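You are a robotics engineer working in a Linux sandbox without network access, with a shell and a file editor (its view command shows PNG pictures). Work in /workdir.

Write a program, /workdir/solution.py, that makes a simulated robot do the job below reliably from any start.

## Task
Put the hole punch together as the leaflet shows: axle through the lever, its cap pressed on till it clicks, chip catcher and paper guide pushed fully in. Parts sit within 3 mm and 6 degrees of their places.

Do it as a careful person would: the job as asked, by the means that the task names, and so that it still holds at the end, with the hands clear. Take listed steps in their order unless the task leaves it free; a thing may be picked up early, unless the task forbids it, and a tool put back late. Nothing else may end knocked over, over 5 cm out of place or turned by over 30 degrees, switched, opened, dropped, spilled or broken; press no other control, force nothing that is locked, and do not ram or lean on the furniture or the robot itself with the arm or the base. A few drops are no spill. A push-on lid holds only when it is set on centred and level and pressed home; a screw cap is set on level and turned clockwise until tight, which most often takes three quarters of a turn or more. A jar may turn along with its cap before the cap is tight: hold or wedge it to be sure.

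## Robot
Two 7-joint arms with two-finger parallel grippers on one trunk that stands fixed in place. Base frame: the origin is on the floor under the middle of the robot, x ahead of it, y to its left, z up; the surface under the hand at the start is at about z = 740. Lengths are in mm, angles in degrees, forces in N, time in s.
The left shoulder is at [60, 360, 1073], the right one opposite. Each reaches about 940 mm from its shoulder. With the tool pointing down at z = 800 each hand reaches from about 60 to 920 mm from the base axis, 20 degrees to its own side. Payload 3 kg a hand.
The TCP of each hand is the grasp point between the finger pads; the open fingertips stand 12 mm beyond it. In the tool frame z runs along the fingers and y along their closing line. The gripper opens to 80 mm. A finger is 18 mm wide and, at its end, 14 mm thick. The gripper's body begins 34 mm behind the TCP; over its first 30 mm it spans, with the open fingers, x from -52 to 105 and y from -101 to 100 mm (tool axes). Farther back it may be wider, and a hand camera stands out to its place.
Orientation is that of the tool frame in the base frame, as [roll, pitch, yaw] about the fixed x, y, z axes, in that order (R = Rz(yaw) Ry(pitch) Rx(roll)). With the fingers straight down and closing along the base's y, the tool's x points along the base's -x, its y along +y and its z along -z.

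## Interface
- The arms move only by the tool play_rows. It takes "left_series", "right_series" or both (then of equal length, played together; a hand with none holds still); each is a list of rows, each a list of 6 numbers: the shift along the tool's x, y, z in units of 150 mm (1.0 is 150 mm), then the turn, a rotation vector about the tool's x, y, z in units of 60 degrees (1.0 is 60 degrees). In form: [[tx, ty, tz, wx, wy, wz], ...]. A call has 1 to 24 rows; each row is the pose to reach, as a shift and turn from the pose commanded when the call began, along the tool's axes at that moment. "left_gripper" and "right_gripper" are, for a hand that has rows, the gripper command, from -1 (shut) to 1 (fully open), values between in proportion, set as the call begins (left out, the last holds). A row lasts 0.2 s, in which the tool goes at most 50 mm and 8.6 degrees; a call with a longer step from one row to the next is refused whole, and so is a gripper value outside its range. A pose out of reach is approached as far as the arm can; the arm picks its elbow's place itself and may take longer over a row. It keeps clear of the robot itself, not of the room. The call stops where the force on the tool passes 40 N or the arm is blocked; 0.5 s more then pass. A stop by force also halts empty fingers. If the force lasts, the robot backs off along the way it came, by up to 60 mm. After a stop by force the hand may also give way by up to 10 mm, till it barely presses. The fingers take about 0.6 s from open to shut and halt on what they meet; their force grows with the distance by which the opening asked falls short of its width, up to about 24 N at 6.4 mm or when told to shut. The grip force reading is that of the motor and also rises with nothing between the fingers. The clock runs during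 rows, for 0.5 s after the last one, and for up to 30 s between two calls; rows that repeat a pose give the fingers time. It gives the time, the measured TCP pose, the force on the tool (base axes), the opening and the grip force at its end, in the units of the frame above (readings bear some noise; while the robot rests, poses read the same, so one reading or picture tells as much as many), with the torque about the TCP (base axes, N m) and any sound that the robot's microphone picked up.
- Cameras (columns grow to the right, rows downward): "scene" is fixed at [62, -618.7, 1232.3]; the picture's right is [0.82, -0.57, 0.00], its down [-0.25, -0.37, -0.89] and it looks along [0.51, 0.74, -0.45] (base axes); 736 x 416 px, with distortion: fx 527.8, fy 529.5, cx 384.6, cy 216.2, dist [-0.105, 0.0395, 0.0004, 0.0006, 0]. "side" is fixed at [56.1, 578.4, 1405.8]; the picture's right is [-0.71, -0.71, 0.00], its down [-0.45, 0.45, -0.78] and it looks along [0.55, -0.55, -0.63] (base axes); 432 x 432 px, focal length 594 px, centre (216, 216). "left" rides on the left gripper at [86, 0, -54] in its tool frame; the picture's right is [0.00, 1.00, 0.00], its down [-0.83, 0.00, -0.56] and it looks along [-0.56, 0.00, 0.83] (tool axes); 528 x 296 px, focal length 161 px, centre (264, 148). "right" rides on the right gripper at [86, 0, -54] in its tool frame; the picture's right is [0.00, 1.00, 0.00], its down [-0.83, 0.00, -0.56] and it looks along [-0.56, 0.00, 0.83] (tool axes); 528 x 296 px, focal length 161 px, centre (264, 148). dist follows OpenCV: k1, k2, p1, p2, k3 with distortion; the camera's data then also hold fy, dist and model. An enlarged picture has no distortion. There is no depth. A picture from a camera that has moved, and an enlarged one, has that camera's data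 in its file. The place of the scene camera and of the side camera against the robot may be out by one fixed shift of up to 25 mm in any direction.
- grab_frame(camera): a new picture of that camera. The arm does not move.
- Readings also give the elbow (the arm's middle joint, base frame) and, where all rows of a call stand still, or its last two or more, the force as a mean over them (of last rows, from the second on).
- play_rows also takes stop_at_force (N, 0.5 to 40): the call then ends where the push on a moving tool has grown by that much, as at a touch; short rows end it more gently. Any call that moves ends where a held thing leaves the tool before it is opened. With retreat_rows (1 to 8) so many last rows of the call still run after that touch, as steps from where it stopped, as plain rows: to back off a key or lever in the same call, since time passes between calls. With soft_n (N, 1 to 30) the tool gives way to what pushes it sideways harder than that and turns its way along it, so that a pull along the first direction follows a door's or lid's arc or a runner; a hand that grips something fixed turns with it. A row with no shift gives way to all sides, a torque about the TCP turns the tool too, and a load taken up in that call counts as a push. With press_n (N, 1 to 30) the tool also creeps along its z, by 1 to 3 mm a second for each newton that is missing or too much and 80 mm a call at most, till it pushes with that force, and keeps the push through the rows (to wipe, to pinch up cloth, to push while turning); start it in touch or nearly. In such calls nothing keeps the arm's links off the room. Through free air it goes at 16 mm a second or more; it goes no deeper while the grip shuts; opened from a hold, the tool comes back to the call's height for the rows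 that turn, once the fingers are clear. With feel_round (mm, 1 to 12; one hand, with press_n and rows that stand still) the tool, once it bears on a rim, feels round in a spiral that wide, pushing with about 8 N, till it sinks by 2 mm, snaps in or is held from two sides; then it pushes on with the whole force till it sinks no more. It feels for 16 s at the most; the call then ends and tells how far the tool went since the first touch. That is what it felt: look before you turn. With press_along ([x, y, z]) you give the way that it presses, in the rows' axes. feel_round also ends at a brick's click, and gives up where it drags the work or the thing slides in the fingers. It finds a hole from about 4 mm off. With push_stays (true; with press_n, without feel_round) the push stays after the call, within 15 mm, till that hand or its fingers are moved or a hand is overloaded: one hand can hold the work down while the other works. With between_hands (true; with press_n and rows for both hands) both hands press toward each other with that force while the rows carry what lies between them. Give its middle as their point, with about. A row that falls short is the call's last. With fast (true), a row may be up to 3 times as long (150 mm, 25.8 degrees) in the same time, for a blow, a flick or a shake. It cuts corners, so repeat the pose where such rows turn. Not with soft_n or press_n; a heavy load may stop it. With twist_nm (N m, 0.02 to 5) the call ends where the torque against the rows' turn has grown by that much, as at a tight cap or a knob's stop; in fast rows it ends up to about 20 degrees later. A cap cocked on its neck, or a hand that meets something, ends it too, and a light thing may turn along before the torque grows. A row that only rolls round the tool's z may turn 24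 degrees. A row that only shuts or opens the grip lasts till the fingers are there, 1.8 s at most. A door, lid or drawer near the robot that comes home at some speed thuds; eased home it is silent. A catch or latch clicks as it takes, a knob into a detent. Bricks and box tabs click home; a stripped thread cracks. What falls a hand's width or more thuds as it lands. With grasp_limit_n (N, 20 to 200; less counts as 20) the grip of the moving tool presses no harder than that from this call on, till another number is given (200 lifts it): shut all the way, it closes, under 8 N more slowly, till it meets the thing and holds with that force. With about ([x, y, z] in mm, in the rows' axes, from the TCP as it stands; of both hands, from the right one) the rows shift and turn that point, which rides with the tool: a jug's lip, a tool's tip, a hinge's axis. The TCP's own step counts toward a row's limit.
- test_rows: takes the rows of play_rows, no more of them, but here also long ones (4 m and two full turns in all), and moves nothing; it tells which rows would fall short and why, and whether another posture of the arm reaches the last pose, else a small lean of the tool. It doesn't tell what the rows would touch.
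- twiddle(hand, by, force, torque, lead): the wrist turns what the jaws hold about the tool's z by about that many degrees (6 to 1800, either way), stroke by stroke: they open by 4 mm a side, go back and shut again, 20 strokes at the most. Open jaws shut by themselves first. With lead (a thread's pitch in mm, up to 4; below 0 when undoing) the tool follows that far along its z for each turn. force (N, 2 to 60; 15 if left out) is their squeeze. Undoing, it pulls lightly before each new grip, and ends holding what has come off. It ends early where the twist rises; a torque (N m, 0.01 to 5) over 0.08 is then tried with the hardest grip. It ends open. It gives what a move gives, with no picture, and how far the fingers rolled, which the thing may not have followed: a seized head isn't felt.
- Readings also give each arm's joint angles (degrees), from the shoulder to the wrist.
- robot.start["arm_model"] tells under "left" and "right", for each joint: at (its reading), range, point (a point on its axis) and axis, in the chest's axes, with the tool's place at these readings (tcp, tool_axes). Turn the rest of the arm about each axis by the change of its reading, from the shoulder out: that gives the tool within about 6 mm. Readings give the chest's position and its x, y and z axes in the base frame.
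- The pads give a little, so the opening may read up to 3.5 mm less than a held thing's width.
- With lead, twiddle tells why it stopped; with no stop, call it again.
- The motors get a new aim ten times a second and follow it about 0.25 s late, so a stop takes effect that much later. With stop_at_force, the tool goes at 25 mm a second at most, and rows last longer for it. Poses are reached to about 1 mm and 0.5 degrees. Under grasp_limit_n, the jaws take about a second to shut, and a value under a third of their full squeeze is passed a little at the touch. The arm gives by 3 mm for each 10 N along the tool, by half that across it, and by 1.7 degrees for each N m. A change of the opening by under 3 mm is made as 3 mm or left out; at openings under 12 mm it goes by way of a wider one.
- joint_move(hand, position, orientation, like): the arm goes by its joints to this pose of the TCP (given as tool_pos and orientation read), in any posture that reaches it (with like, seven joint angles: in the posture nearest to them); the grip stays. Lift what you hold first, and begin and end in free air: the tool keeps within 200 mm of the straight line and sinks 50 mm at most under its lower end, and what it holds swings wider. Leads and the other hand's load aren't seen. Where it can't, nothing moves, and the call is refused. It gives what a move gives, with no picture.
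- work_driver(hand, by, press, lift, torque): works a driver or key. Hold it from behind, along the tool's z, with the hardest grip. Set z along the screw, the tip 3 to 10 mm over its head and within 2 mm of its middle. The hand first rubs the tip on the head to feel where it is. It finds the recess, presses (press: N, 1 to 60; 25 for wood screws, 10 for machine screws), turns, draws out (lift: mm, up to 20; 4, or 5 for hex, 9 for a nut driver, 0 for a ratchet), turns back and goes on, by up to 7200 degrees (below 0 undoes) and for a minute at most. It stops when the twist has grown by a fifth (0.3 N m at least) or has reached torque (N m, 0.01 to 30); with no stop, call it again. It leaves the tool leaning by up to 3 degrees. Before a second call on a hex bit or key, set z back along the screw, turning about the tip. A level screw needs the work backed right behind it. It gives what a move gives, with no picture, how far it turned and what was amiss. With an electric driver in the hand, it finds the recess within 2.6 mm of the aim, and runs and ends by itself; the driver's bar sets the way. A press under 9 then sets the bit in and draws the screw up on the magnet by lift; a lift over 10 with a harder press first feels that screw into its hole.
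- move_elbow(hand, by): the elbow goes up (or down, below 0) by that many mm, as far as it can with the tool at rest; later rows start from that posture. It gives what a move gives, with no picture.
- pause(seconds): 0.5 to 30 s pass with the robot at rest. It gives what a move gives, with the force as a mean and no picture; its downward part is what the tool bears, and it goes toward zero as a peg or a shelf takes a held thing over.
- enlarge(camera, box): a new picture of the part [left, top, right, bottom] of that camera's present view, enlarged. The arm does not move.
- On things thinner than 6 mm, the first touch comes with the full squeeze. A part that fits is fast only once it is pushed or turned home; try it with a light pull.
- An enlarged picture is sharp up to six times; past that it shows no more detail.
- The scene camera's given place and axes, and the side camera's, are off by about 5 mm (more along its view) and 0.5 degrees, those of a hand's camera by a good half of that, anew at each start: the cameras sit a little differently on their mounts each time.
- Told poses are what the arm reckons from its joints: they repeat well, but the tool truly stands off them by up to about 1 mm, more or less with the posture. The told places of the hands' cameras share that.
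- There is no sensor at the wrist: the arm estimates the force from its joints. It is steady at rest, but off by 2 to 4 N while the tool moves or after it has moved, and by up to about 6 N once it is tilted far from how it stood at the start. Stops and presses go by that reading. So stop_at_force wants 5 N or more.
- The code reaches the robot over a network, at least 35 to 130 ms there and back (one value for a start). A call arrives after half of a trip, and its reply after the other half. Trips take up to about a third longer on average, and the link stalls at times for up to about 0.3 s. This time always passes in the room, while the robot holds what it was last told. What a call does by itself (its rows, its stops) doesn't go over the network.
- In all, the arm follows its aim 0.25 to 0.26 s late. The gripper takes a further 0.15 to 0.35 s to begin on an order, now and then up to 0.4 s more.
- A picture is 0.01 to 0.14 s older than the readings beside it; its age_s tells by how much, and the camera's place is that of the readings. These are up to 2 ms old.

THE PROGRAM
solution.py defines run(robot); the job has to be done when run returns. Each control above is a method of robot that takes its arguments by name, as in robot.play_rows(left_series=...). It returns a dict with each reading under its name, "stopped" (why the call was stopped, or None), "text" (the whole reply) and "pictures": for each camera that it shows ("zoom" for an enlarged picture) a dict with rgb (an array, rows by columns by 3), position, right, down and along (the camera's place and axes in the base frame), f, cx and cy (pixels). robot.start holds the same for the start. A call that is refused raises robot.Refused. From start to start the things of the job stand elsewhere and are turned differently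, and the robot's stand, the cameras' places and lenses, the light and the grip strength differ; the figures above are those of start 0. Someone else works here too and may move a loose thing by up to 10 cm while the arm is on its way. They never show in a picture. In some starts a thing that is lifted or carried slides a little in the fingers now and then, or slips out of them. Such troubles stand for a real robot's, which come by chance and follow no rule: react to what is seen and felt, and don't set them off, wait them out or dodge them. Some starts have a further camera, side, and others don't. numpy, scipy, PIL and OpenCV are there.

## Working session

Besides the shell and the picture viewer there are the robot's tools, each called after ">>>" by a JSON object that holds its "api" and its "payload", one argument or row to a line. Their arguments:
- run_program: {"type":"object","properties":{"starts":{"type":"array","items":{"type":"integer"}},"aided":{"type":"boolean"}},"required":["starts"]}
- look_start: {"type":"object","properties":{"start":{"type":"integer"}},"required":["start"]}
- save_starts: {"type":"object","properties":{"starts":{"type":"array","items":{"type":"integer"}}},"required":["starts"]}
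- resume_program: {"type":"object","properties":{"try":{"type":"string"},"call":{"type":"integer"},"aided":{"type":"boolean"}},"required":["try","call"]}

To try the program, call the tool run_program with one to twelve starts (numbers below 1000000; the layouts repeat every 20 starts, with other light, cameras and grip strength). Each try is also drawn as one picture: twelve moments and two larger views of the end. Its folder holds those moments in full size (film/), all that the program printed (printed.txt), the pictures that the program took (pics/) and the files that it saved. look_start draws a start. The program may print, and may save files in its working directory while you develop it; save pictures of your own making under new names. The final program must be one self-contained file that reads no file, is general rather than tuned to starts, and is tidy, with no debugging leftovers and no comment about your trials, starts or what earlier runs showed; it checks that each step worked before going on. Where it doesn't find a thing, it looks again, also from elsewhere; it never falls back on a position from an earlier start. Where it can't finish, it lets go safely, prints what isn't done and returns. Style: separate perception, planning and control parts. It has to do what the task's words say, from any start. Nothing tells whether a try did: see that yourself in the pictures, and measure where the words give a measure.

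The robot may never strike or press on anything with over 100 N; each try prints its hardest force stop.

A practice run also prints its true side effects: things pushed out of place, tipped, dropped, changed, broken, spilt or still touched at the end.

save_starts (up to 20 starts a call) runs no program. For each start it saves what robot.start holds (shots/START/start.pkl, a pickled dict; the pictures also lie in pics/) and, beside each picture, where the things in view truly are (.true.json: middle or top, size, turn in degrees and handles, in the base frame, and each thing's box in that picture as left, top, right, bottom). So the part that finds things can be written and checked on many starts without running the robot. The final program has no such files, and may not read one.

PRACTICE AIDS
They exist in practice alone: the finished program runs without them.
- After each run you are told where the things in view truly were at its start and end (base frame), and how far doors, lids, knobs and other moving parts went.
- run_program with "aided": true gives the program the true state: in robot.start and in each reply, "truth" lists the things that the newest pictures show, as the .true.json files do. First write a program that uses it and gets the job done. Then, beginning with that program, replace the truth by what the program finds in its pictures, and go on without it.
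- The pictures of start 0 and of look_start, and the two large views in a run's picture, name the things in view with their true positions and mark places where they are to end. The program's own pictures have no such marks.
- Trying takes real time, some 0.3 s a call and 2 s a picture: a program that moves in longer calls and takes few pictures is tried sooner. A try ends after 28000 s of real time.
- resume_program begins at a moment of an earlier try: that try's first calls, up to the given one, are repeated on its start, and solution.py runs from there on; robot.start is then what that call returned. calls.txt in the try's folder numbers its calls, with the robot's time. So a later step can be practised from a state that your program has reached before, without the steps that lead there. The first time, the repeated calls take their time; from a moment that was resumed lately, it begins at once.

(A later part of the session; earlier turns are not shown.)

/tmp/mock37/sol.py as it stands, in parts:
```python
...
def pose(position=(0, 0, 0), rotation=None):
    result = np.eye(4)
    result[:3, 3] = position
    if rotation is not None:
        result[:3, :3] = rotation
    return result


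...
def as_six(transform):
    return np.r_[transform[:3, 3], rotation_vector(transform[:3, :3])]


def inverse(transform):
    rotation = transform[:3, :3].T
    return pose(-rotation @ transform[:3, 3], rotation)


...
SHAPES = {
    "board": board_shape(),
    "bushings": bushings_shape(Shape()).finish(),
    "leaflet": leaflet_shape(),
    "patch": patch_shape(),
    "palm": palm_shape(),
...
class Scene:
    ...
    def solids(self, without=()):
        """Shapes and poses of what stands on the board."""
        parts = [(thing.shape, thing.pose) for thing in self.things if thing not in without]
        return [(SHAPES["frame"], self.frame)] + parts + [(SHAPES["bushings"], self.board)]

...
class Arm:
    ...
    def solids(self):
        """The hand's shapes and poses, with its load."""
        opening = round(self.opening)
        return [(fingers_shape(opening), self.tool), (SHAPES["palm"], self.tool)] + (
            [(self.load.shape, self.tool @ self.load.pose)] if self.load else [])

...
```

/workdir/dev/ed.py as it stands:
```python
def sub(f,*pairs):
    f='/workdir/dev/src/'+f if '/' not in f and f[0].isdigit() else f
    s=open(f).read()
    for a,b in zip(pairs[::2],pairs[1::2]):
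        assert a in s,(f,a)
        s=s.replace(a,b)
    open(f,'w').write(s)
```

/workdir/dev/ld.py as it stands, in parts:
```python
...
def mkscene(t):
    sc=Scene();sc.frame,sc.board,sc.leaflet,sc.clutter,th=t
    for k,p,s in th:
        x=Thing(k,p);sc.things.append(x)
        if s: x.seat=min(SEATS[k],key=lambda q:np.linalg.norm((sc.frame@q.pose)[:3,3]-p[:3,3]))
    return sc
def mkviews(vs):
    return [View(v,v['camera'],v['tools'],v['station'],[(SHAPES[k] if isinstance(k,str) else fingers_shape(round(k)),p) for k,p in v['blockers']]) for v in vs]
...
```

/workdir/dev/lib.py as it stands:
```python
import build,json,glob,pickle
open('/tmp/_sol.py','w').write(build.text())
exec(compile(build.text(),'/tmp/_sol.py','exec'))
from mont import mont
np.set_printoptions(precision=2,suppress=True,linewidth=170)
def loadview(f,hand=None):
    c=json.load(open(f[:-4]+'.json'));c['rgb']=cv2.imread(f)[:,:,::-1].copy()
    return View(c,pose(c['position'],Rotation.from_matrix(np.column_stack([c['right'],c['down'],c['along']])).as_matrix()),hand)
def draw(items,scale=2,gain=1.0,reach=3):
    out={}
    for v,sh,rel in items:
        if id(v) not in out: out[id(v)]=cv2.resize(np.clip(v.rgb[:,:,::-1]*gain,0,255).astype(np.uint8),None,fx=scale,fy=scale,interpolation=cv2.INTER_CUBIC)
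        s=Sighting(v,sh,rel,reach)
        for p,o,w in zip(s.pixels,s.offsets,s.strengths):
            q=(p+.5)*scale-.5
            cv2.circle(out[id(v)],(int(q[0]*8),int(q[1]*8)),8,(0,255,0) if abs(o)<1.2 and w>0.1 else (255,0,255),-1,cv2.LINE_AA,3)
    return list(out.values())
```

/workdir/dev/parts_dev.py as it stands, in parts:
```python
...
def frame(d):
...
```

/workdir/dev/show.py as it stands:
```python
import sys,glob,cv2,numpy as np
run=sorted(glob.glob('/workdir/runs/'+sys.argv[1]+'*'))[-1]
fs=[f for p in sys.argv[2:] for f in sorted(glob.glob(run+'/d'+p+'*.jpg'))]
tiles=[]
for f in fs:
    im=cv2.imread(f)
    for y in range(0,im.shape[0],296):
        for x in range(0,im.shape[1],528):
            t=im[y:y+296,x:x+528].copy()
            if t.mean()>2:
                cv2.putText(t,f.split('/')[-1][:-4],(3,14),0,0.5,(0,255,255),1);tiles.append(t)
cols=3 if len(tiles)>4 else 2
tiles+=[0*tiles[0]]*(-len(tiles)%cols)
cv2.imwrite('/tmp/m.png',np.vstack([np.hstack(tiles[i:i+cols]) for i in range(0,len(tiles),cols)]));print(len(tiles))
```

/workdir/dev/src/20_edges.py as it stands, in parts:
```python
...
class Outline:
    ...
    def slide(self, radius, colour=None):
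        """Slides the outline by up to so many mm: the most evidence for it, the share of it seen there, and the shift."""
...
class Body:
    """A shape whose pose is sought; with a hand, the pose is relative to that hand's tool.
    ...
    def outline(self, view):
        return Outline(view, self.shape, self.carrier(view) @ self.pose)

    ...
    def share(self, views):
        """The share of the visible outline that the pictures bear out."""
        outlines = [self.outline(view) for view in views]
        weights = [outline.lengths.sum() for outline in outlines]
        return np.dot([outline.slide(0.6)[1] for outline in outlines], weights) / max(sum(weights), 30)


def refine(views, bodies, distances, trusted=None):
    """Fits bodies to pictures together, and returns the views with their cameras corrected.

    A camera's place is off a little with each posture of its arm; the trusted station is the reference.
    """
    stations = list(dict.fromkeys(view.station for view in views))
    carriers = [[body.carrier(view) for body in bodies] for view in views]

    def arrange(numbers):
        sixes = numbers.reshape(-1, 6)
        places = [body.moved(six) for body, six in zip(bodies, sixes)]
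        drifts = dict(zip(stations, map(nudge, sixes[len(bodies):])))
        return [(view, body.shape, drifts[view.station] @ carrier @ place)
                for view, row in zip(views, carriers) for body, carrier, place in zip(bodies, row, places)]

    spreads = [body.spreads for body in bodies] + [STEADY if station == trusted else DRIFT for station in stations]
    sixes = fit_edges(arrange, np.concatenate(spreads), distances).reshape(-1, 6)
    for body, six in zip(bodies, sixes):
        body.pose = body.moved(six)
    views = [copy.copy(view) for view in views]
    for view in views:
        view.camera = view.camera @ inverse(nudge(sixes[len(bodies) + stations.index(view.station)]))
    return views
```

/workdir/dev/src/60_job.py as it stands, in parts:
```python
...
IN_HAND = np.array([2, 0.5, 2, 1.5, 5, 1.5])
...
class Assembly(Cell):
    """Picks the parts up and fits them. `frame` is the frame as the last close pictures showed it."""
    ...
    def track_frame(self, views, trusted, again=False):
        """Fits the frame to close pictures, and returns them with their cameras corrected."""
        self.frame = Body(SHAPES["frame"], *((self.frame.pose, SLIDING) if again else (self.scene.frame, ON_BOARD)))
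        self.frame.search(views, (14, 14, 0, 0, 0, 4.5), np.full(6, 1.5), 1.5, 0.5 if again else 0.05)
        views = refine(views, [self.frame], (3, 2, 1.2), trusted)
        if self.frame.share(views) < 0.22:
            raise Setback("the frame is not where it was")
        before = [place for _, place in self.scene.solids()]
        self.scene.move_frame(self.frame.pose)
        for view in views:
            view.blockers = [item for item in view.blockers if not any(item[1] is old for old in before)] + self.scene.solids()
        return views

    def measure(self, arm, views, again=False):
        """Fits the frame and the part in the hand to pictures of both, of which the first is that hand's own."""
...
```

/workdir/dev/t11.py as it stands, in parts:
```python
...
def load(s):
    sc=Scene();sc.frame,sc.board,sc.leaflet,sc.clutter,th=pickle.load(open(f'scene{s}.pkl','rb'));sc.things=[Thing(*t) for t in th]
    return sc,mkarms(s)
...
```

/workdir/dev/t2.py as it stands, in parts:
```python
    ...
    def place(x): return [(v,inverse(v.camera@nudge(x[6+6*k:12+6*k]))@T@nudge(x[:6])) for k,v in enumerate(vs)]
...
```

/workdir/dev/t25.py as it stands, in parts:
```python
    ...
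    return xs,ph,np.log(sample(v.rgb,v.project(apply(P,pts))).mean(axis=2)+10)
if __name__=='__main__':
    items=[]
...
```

View /tmp/m.png

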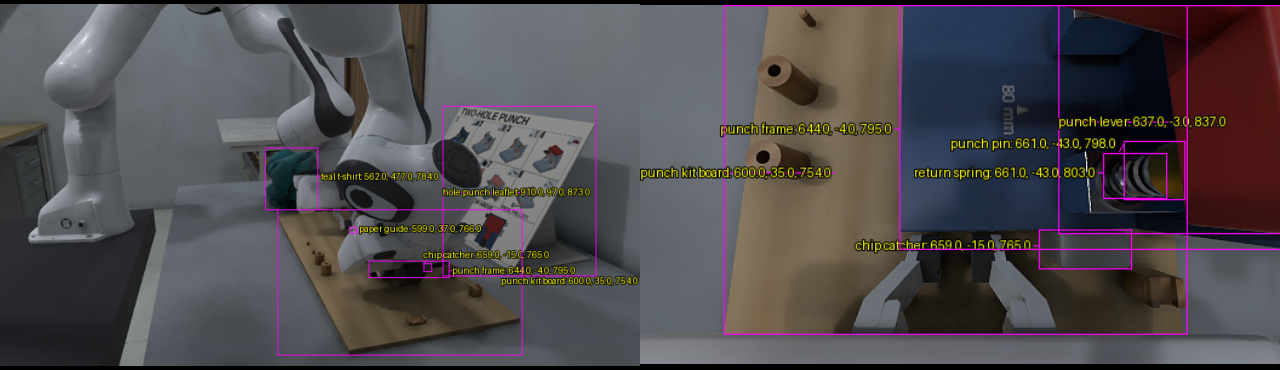

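```bash
cd /workdir/dev; grep "face\|straighten\|NOROUTE\|MISS" ../runs/018_start17/trace.txt | cut -c1-150 | sed -n 1,42p; cat > ../solution.py <<'E'
def run(robot):
    print([l for l in robot.start["text"].split("\n") if not l.startswith(("left_", "right_", "chest"))], [k for k in robot.start if not k.startswith(("left_", "right_"))])
    for hand in ("left", "right"):
        print(hand, robot.start[hand + "_joint angles"], robot.start[hand + "_tool_pos"])
        r = robot.move_elbow(hand=hand, by=300)
        print(r[hand + "_joint angles"], r[hand + "_tool_pos"], r["t"], r["stopped"], [l for l in r["text"].split("\n") if not l.startswith(("left_", "right_", "chest"))])
E
sed -n '100,108p' ../runs/018_start17/calls.txt; head -2 ../runs/018_start17/calls.txt
```

```text
[281|8]   face right [ 752 -158  909] lean13@160 yaw160 q[   5   49   14   68   -3   75 -143] d[10 -8  3] gap 520
[284|15]   face right [ 701 -133  919] lean2@120 yaw-60 q[ 40  35 -26  95  20  55  67] d[-24  17 -10] gap 439
[300|46]   face left [726   3 932] lean28@-140 yaw-140 q[  24   63   -5   40   28   91 -122] d[-15  13  -3] gap 89
[304|56]   face left [720  27 922] lean34@-120 yaw60 q[ 34  52 -25  68  54  80  59] d[-32  24  -8] gap 94
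[339|143]   face right [710 -26 941] lean13@-179 yaw180 q[  13   53   22   58  -12   83 -148] d[ 17 -13   5] gap 380
[341|148]   face right [682 -50 941] lean13@80 yaw80 q[ 16  30  10  99   9  44 -62] d[ 3 -2  1] gap 397
[343|154]   face right [ 571 -223  858] lean13@19 yaw20 q[ 23  15  -6 140  11  12 -14] d[-8  9 -6] gap 502
[346|161]   face right [ 590 -217  859] lean13@-160 yaw-160 q[  -5   26   21  117  -13   52 -176] d[16 -9  6] gap 497
[362|199]   face right [ 615  -13 1001] lean28@60 yaw60 q[  7  15  25 120  19  23 -45] d[13 -7  5] gap 68
[364|205]   face right [ 714  -30 1000] lean28@101 yaw100 q[ -1  38  30  84  12  57 -84] d[ 19 -13   7] gap 85
[388|267]   face left [711 105 941] lean13@180 yaw-180 q[  10   43   14   73   -5   77 -156] d[ 9 -6  3] gap 440
[390|271]   face left [684 130 941] lean13@-81 yaw-80 q[ 17  26   1 105  16  45 -73] d[-5  3 -2] gap 464
[392|275]   MISS left [ 0.23 -2.68  0.27 -0.1  -0.    0.  ] [-0.5 -0.6  0.4] q[  6 -24 -12 137 -13  80 -26] d[-14  -5   5] gap 535
[393|280]   face right [507 -60 900] lean13@-40 yaw-40 q[ -9  18  45 130 -40  41 106] d[ 41 -17  11] gap 291
[396|288]   face right [548 -86 908] lean2@15 yaw-160 q[ -43   53   78  122  -63   62 -131] d[ 71 -59  37] gap 349
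[412|338]   face left [584  19 967] lean34@-40 yaw140 q[  28   13    8  131   26    2 -210] d[-17  31 -25] gap 93
[416|350]   face left [496 -34 926] lean28@-0 yaw-0 q[120  49 -72 128  54  26  13] d[-77 107 -75] gap 70
[443|420]   straighten left q[ 126   31 -140  137    9   79  -48] d[-142   17  -16] gap 504
[449|441]   straighten right q[-116   49  124  133  -39   97    1] d[122 -31  32] gap 645
[471|491]   face right [715 -35 941] lean13@180 yaw180 q[   5   57   38   57  -24   86 -144] d[ 32 -25  10] gap 391
[473|495]   face right [687 -60 941] lean13@80 yaw80 q[ -2  33  29  98  -7  45 -53] d[ 22 -17  10] gap 408
[476|504]   face left [639 108 929] lean28@1 yaw-0 q[ 11  19  10 123 -49  18  65] d[ 16 -11   7] gap 383
[478|508]   face left [687 131 941] lean13@-79 yaw-80 q[-25  36  49 104 -21  45 -50] d[ 43 -34  21] gap 470
[480|515]   face left [451 104 877] lean28@-180 yaw-180 q[ -39   46   71  124  -29   69 -127] d[ 60 -41  31] gap 375
[482|520]   face left [357  78 897] lean17@60 yaw-120 q[-58   7 104 149 -35  44 -45] d[ 91 -10   7] gap 298
[484|530]   straighten left q[-122   44  126  134  -36   93   -3] d[124 -28  28] gap 629
[487|542]   MISS right [ 0.81  2.25  0.82 -0.19  0.15 -0.17] [1.2 1.6 0. ] q[ 19  29  30 132 -32  26 -15] d[ 22 -25  17] gap 251
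[498|574]   face left [506  19 925] lean28@-20 yaw-20 q[ 14  11  18 136 -58  10  67] d[ 24 -10   8] gap 108
[502|590]   face left [584  20 966] lean34@-40 yaw140 q[ -30   28   58  126  -67   13 -139] d[ 34 -61  45] gap 95
[539|735]   face right [651 -80 874] lean13@100 yaw100 q[-13  39  39 106 -16  41 -69] d[ 31 -29  18] gap 447
[541|740]   face right [654 -56 875] lean2@177 yaw-0 q[16 36 13 98 -8 49 32] d[ 15 -11   7] gap 384
[563|817]   face right [652 -68 872] lean13@101 yaw100 q[ -3  36  29 104  -6  41 -74] d[ 21 -19  12] gap 437
[565|821]   face right [654 -46 876] lean2@167 yaw-20 q[27 35  0 97  1 49 47] d[-2  1 -1] gap 376
[569|830]   face left [550 206 888] lean28@160 yaw160 q[ -21   31   42  111  -20   75 -168] d[ 37 -17  13] gap 467
[571|834]   face left [473 245 914] lean2@88 yaw-100 q[-21  -5  37 150   2  34 -85] d[36  5 -4] gap 499
[584|861]   face right [517  41 888] lean28@40 yaw40 q[ 43  21  -2 133  -2  -2   4] d[ 1 -5  4] gap 135
[587|866]   face right [608  98 982] lean17@160 yaw-20 q[37 42 -1 69 15 79 52] d[-8  5 -2] gap 102
[625|950]   face left [615 109 874] lean13@-179 yaw180 q[ -26   51   59  101  -40   68 -133] d[ 53 -42  25] gap 418
[628|956]   face left [598 110 877] lean2@-174 yaw0 q[ -4  27  30 116 -18  43  37] d[ 29 -19  13] gap 402
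[648|1010]   face left [544 133 864] lean28@-20 yaw-20 q[ 28  19   8 140  56 -11 -43] d[ 18  52 -47] gap 407
[651|1017]   face left [560 103 871] lean17@20 yaw-160 q[  60   20  -31  133   -9   19 -120] d[-28  22 -16] gap 357
[654|1025]   straighten left q[ 33 -29 -36 136 -22  84 -17] d[-37 -15  15] gap 590
100 190.6 s enlarge
101 194.7 s play_rows
102 194.8 s enlarge
103 198.9 s play_rows
104 199.0 s enlarge
105 200.6 s play_rows
106 201.6 s play_rows
107 202.6 s play_rows
108 204.2 s play_rows
1 1.2 s play_rows
2 2.8 s play_rows
```

View /workdir/start0/pics/000_side.png

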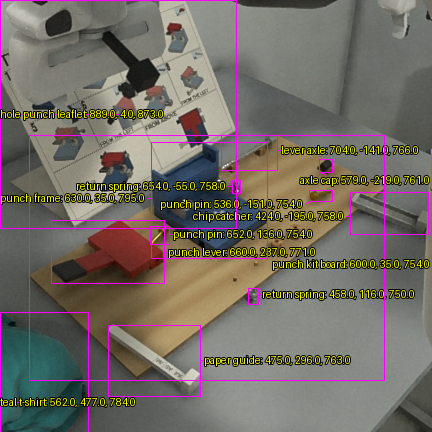

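>>> {"api": "resume_program", "payload": {
  "try": "018_start17",
  "call": 383
}}

```text
start 17: the program ran to its end; ended at 696 s after 2 calls; force stops 0; side effects: hp axle is still touched; hp cap is still touched; picture: runs/019_start17/film.png
truly, at the start (base frame, mm): return spring middle [527.0, 93.0, 758.0], turned 101.0 degrees; punch pin middle [480.0, 104.0, 754.0], turned 40.0 degrees; return spring middle [500.0, 63.0, 758.0], turned -90.0 degrees; punch pin middle [515.0, -207.0, 754.0], turned 53.0 degrees; punch lever middle [665.0, 208.0, 771.0], turned 29.0 degrees; lever axle middle [704.0, -141.0, 766.0], turned -180.0 degrees; chip catcher middle [540.0, -88.0, 761.0], turned -165.0 degrees; paper guide middle [470.0, 235.0, 762.0], turned -43.0 degrees; axle cap middle [579.0, -219.0, 761.0], turned 146.0 degrees; punch frame middle [630.0, 35.0, 795.0], turned -90.0 degrees; punch kit board middle [600.0, 35.0, 754.0], turned -90.0 degrees; teal t-shirt middle [562.0, 477.0, 784.0], its own corners (two of the hem, then the upper outer ends) [[570.0, 383.0, 743.0], [544.0, 487.0, 742.0], [691.0, 397.0, 752.0], [503.0, 408.0, 741.0]], the middle of its top edge [594.0, 587.0, 744.0], 12% lying open
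truly, at the end (base frame, mm): return spring middle [648.0, 72.0, 803.0], turned -96.0 degrees; punch pin middle [647.0, -7.0, 798.0], turned 83.0 degrees; return spring middle [648.0, -7.0, 803.0], turned -56.0 degrees; punch lever middle [627.0, 34.0, 837.0], turned -91.0 degrees; lever axle middle [691.0, 30.0, 826.0], turned 179.0 degrees; chip catcher middle [540.0, -88.0, 761.0], turned -165.0 degrees; paper guide middle [470.0, 235.0, 762.0], turned -43.0 degrees; axle cap middle [691.0, 103.0, 826.0], turned 180.0 degrees; punch frame middle [633.0, 33.0, 795.0], turned -91.0 degrees; punch kit board middle [600.0, 35.0, 754.0], turned -90.0 degrees; hole punch leaflet middle [910.0, 97.0, 873.0], turned -88.0 degrees; teal t-shirt middle [562.0, 477.0, 784.0], its own corners (two of the hem, then the upper outer ends) [[570.0, 383.0, 743.0], [544.0, 487.0, 742.0], [691.0, 397.0, 752.0], [503.0, 408.0, 741.0]], the middle of its top edge [594.0, 587.0, 744.0], 12% lying open
['t: 694.5', "left joints allow a turn about the tool's z of: [170.0, -190.0]", 'heard: snap', "stopped in row 19 (left hand): the force on the tool changed by as much as was asked; the commanded pose now lies on the row's line, as far along as the tool got"] ['stopped', 'text', 't', "left joints allow a turn about the tool's z of", 'chest position', 'chest axes', 'heard', 'stopped in row 19 (left hand)', 'pictures', 'arm_model']
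left [29.1, 41.3, -7.1, 93.9, -0.6, 47.1, -65.2] [691.0, 104.6, 835.0]
[29.1, 41.3, -7.1, 93.9, -0.6, 47.0, -65.2] [691.1, 104.6, 835.0] 695.4 None ['t: 695.4', 'left hand out of reach, approached as far as the arm can: row 1']
right [-3.6, 45.3, 29.0, 99.6, 16.0, 31.2, -87.4] [689.9, -57.4, 833.9]
[2.5, 43.4, 22.1, 99.1, 24.9, 32.7, -92.8] [690.0, -57.4, 833.6] 696.4 None ['t: 696.4', 'right hand out of reach, approached as far as the arm can: row 1']
```

>>> {"api": "resume_program", "payload": {
  "try": "018_start17",
  "call": 416
}}

```text
start 17: the program ran to its end; ended at 781 s after 2 calls; force stops 0; side effects: hp drawer is still touched; picture: runs/020_start17/film.png
truly, at the start (base frame, mm): return spring middle [527.0, 93.0, 758.0], turned 101.0 degrees; punch pin middle [480.0, 104.0, 754.0], turned 40.0 degrees; return spring middle [500.0, 63.0, 758.0], turned -90.0 degrees; punch pin middle [515.0, -207.0, 754.0], turned 53.0 degrees; punch lever middle [665.0, 208.0, 771.0], turned 29.0 degrees; lever axle middle [704.0, -141.0, 766.0], turned -180.0 degrees; chip catcher middle [540.0, -88.0, 761.0], turned -165.0 degrees; paper guide middle [470.0, 235.0, 762.0], turned -43.0 degrees; axle cap middle [579.0, -219.0, 761.0], turned 146.0 degrees; punch frame middle [630.0, 35.0, 795.0], turned -90.0 degrees; punch kit board middle [600.0, 35.0, 754.0], turned -90.0 degrees; teal t-shirt middle [562.0, 477.0, 784.0], its own corners (two of the hem, then the upper outer ends) [[570.0, 383.0, 743.0], [544.0, 487.0, 742.0], [691.0, 397.0, 752.0], [503.0, 408.0, 741.0]], the middle of its top edge [594.0, 587.0, 744.0], 12% lying open
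truly, at the end (base frame, mm): return spring middle [648.0, 72.0, 803.0], turned -96.0 degrees; punch pin middle [649.0, 73.0, 798.0], turned 64.0 degrees; punch lever middle [627.0, 34.0, 837.0], turned -91.0 degrees; chip catcher middle [646.0, -111.0, 765.0], turned -90.0 degrees; paper guide middle [470.0, 235.0, 762.0], turned -43.0 degrees; axle cap middle [691.0, 103.0, 826.0], turned 179.0 degrees; punch frame middle [633.0, 33.0, 795.0], turned -91.0 degrees; punch kit board middle [600.0, 35.0, 754.0], turned -90.0 degrees; hole punch leaflet middle [910.0, 97.0, 873.0], turned -88.0 degrees
['t: 776.9', "left joints allow a turn about the tool's z of: [290.0, -110.0]"] ['stopped', 'text', 't', "left joints allow a turn about the tool's z of", 'chest position', 'chest axes', 'pictures', 'arm_model']
left [119.8, 48.6, -72.3, 128.5, 54.5, 26.0, 13.3] [496.3, -33.8, 925.5]
[77.2, 16.0, -35.0, 130.9, -35.0, 18.5, 76.5] [497.0, -33.0, 925.8] 779.3 None ['t: 779.3', 'left hand out of reach, approached as far as the arm can: row 1']
right [-28.3, 56.2, 49.3, 106.3, -58.9, 47.6, -36.7] [645.3, -168.4, 768.7]
[-16.7, 47.4, 35.4, 107.9, -42.7, 38.9, -44.6] [645.5, -168.2, 769.0] 780.6 None ['t: 780.6', 'right hand out of reach, approached as far as the arm can: row 1']
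```

```bash
cd /workdir/dev; python3 show.py 018_start17 314 352 365 373 391
```

```text
12
```

View /tmp/m.png

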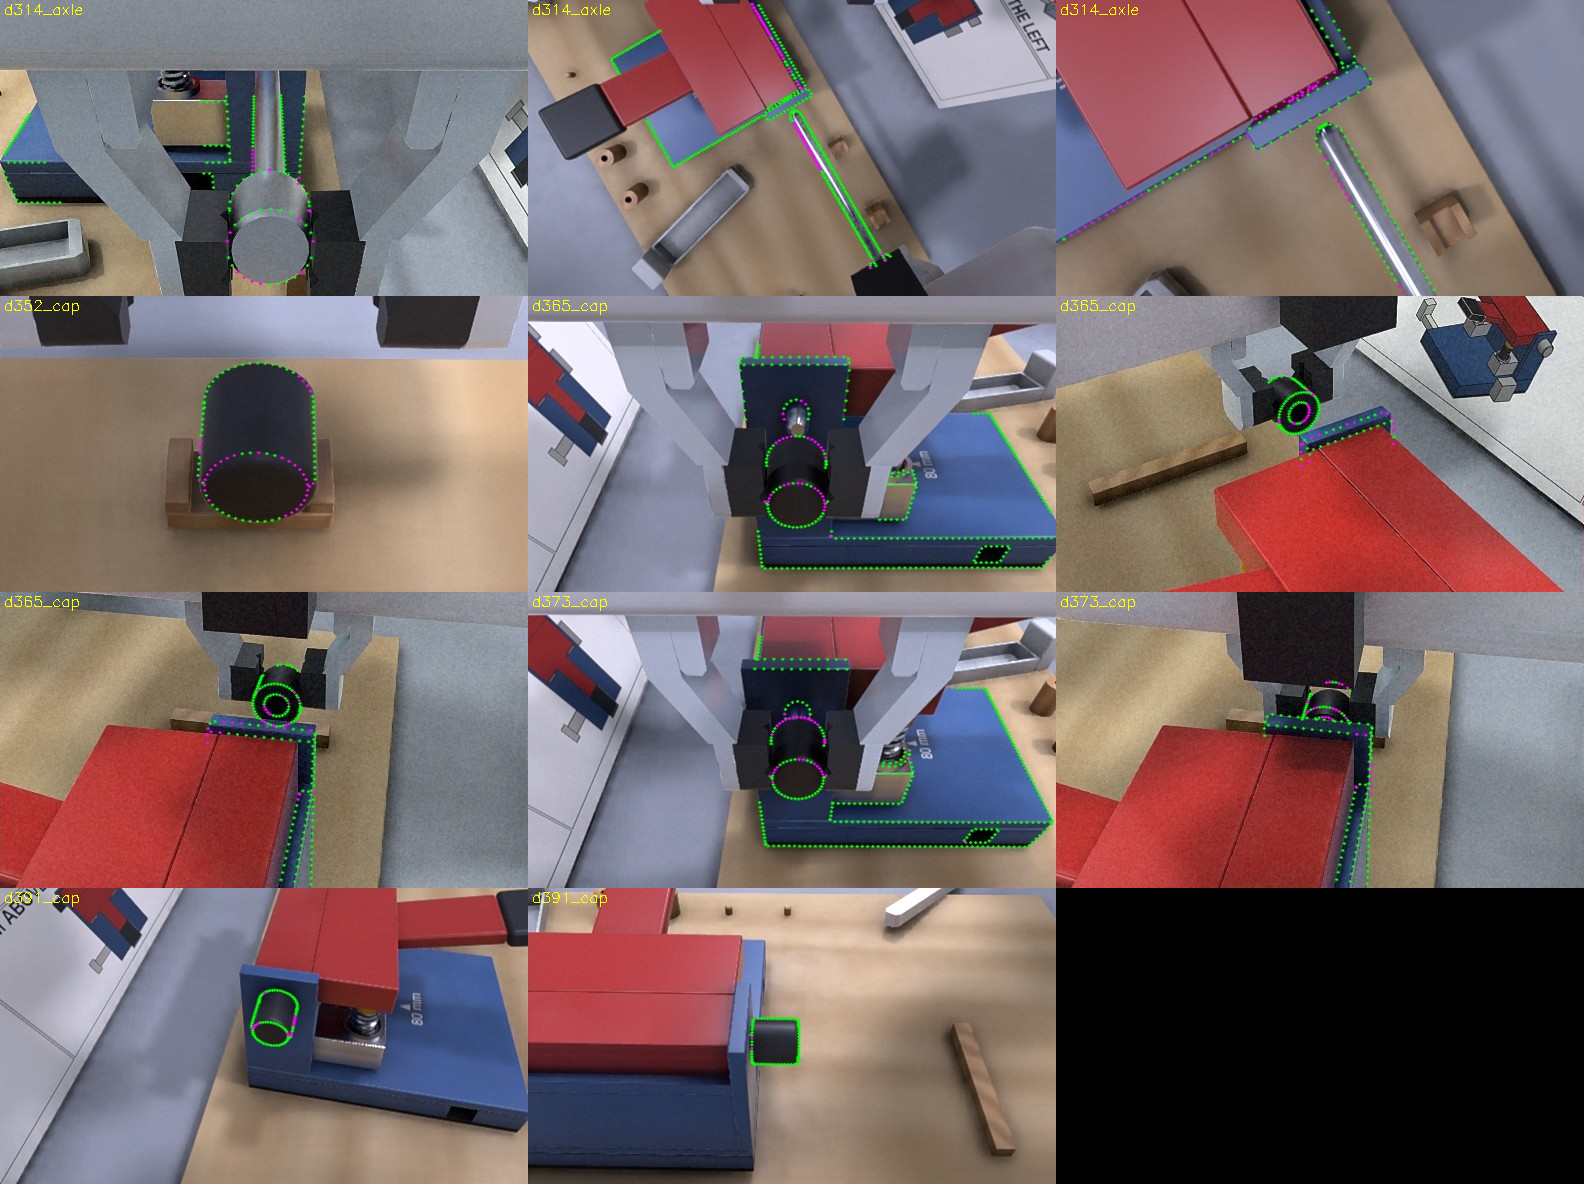

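```bash
cd /workdir/dev; export OMP_NUM_THREADS=1 OPENBLAS_NUM_THREADS=1
cat > t30.py <<'E'
# replay first measures: python3 t30.py RUN...
import sys,lib
from ld import *
class A: pass
def replay(f,pic=False):
    d=pickle.load(open(f,'rb'));vs=mkviews(d['views']);sc=mkscene(d['scene'])
    c=Assembly.__new__(Assembly);c.scene=sc;a=A();a.station=d['trusted'];a.load=Body(SHAPES[d['part']],d['load'],IN_HAND,d['hand'])
    for v in vs: v.blockers=[(s,p) for s,p in v.blockers if not any(s is q and np.allclose(p,r) for q,r in sc.solids())]+sc.solids()
    c.last_sight=mkviews([d['last']])[0]
    last={}
    r0=lib.refine
    def r(*x,**k): last['v']=r0(*x,**k);return last['v']
    lib.refine=r
    try: c.measure(a,vs)
    finally: lib.refine=r0
    part=inverse(c.frame.pose)@vs[0].tools[d['hand']]@a.load.pose
    dr={w.station:as_six(inverse(v.camera)@w.camera)[:3] for v,w in zip(vs,last['v'])}
    print(f[-28:-12],d['part'][:5],'part',part[:3,3],part[:3,0],'dload',as_six(a.load.pose@inverse(d['load']))[[0,2,4]],'sh %.2f %.2f'%(c.frame.share(last['v']),a.load.share(last['v'])),'drift',*list(dr.values())[1:])
    return last['v'],[c.frame,a.load]
if __name__=='__main__':
  for run in sys.argv[1:]:
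    for f in sorted(glob.glob('/workdir/runs/%s/v*_measure.pkl'%run)):
        if len({v['station'] for v in pickle.load(open(f,'rb'))['views']})==3: replay(f)
E
sed -i 's/^np.set_printoptions.*//' t30.py; grep -n printoptions lib.py; python3 t30.py 016_start17 017_start17 018_start17
python3 - <<'E'
from ed import sub
sub('20_edges.py','''def refine(views''','''def register(views, body, trusted):
    """The views with each station's camera, but for the trusted one, shifted so that it shows the body in its place."""
    outlines, views = [body.outline(view) for view in views], [copy.copy(view) for view in views]
    for station in {view.station for view in views} - {trusted}:
        best = max((outline for outline in outlines if outline.view.station == station), key=lambda o: o.lengths.sum())
        evidence, _, shift = best.slide(3.5)
        for view in views:
            if view.station == station and evidence > 5:
                view.camera = view.camera @ pose((*-shift / best.scale, 0))
    return views


def refine(views''')
sub('60_job.py',"        views = refine(views, [self.frame], (3, 2, 1.2), trusted)","        views = refine(register(views, self.frame, trusted), [self.frame], (3, 2, 1.2), trusted)")
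E
echo; python3 t30.py 016_start17 017_start17 018_start17
```

```text
5:np.set_printoptions(precision=2,suppress=True,linewidth=170)
016_start17/v062 sprin part [16.46 40.08 64.16] [0. 0. 1.] dload [-0.02 -1.26 -0.2 ] sh 0.36 0.30 drift [ 0.69 -0.25  0.03] [ 0.63 -0.07 -0.07]
016_start17/v104 sprin part [ 14.58 -39.52  63.27] [ 0. -0.  1.] dload [-0.04 -0.04 -0.06] sh 0.36 0.32 drift [-0.22 -0.44 -0.56] [ 0.15 -0.14 -0.8 ]
016_start17/v149 pin part [  9.38 -39.88  80.37] [0.07 0.   1.  ] dload [-0.17 -0.31  4.37] sh 0.40 0.45 drift [ 0.   -0.29 -0.42] [-0.04 -0.29 -0.74]
016_start17/v200 pin part [15.19 40.99 82.18] [ 0.02 -0.    1.  ] dload [ 1.03 -1.24 -0.56] sh 0.46 0.49 drift [-0.58 -0.78 -0.66] [-0.15 -0.82 -0.72]
016_start17/v249 lever part [ 58.14  -0.68 122.91] [-1.    0.01 -0.  ] dload [ 0.05 -0.05  0.35] sh 0.36 0.44 drift [ 0.71 -0.27 -1.56] [ 0.82  0.04 -0.85]
017_start17/v306 axle part [ 55.8  -81.31  79.68] [ 0. -1.  0.] dload [ 2.33 -1.79  0.18] sh 0.54 0.40 drift [-0.08 -0.68 -1.02] [ 0.22  0.13 -0.96]
017_start17/v384 axle part [ 57.16 -80.9   79.3 ] [-0. -1. -0.] dload [ 1.08 -0.83 -0.  ] sh 0.48 0.32 drift [ 0.51  0.09 -0.29] [-0.22 -0.28 -0.56]
017_start17/v445 cap part [57.63 88.76 78.18] [0.   1.   0.03] dload [ 0.23 -0.18 -1.74] sh 0.43 0.25 drift [ 0.91 -0.46 -0.15] [ 0.63 -0.2   0.06]
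018_start17/v306 axle part [ 54.87 -80.7   79.82] [ 0. -1. -0.] dload [ 1.73 -1.45  0.13] sh 0.55 0.39 drift [-0.42 -0.74 -1.38] [ 0.22  0.34 -1.06]
018_start17/v365 cap part [57.09 93.2  80.11] [ 0.    1.   -0.08] dload [ 3.09 -1.84 -4.76] sh 0.47 0.26 drift [0.3  0.77 0.18] [-0.28  0.5   0.08]
018_start17/v418 catch part [ 12.61 -79.33   2.56] [ 0.   -1.    0.02] dload [ 0.08 -0.62  0.97] sh 0.42 0.40 drift [ 0.02 -1.29  0.11] [ 0.78  0.27 -0.08]
018_start17/v504 catch part [ 13.62 -78.72   1.3 ] [ 0. -1. -0.] dload [ 0.08  0.84 -0.16] sh 0.44 0.36 drift [ 1.38  0.61 -1.07] [ 0.09 -1.03  0.62]
018_start17/v589 guide part [-42.12  76.49   3.97] [-0.  1. -0.] dload [ 0.3   0.53 -0.07] sh 0.42 0.40 drift [ 0.25 -0.52 -0.41] [ 0.38 -0.44 -1.19]

016_start17/v062 sprin part [16.45 40.05 64.18] [0. 0. 1.] dload [-0.04 -1.25 -0.23] sh 0.36 0.30 drift [ 1.08 -0.48  0.03] [ 0.51 -0.18 -0.05]
016_start17/v104 sprin part [ 14.38 -39.54  64.27] [ 0.01 -0.    1.  ] dload [-0.04 -0.94  0.15] sh 0.36 0.35 drift [ 0.25 -0.99 -0.7 ] [ 0.29 -0.49 -0.78]
016_start17/v149 pin part [  9.4  -39.87  80.38] [0.07 0.   1.  ] dload [-0.16 -0.23  4.34] sh 0.39 0.45 drift [ 0.28 -0.37 -0.36] [-0.37 -0.59 -0.72]
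016_start17/v200 pin part [15.19 41.   82.19] [ 0.02 -0.    1.  ] dload [ 1.02 -1.27 -0.56] sh 0.46 0.50 drift [-0.69 -0.77 -0.66] [-0.2  -0.8  -0.71]
016_start17/v249 lever part [ 58.13  -0.67 122.88] [-1.    0.01 -0.  ] dload [ 0.02 -0.02  0.35] sh 0.36 0.44 drift [ 1.18 -0.4  -1.65] [ 0.81  0.08 -0.74]
017_start17/v306 axle part [ 55.78 -81.46  79.63] [ 0.   -1.    0.01] dload [ 2.72 -2.04  0.32] sh 0.54 0.42 drift [-0.03 -0.74 -0.87] [ 0.38 -0.58 -1.52]
017_start17/v384 axle part [ 57.29 -80.91  79.41] [ 0. -1. -0.] dload [ 1.5  -1.13 -0.04] sh 0.48 0.32 drift [ 0.49 -0.1  -0.85] [-0.18 -0.39 -0.51]
017_start17/v445 cap part [57.62 88.75 78.19] [0.   1.   0.03] dload [ 0.21 -0.18 -1.74] sh 0.44 0.25 drift [ 1.2  -0.46 -0.14] [ 0.65 -0.2   0.07]
018_start17/v306 axle part [ 54.88 -80.74  79.82] [ 0. -1.  0.] dload [ 1.69 -1.32  0.19] sh 0.55 0.39 drift [-0.44 -1.3  -1.39] [ 0.24  0.42 -0.95]
018_start17/v365 cap part [57.17 91.54 78.63] [ 0.    1.   -0.07] dload [ 1.48 -0.64 -3.74] sh 0.52 0.27 drift [-0.45 -1.03 -0.19] [ 0.28 -1.44  0.11]
018_start17/v418 catch part [ 14.36 -79.43   1.4 ] [ 0.01 -1.    0.02] dload [-0.03 -0.42  1.01] sh 0.41 0.35 drift [ 0.23 -0.38 -0.36] [ 1.04 -0.38 -0.92]
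018_start17/v504 catch part [ 13.63 -78.55   1.42] [ 0.01 -1.    0.  ] dload [ 1.02  0.51 -0.15] sh 0.44 0.37 drift [ 0.51  0.74 -0.6 ] [ 0.62 -1.83  0.16]
018_start17/v589 guide part [-42.34  76.55   4.18] [-0.    1.   -0.01] dload [-0.43  1.29  0.05] sh 0.41 0.40 drift [ 0.21 -1.27  0.14] [ 1.01 -1.09 -1.16]
```

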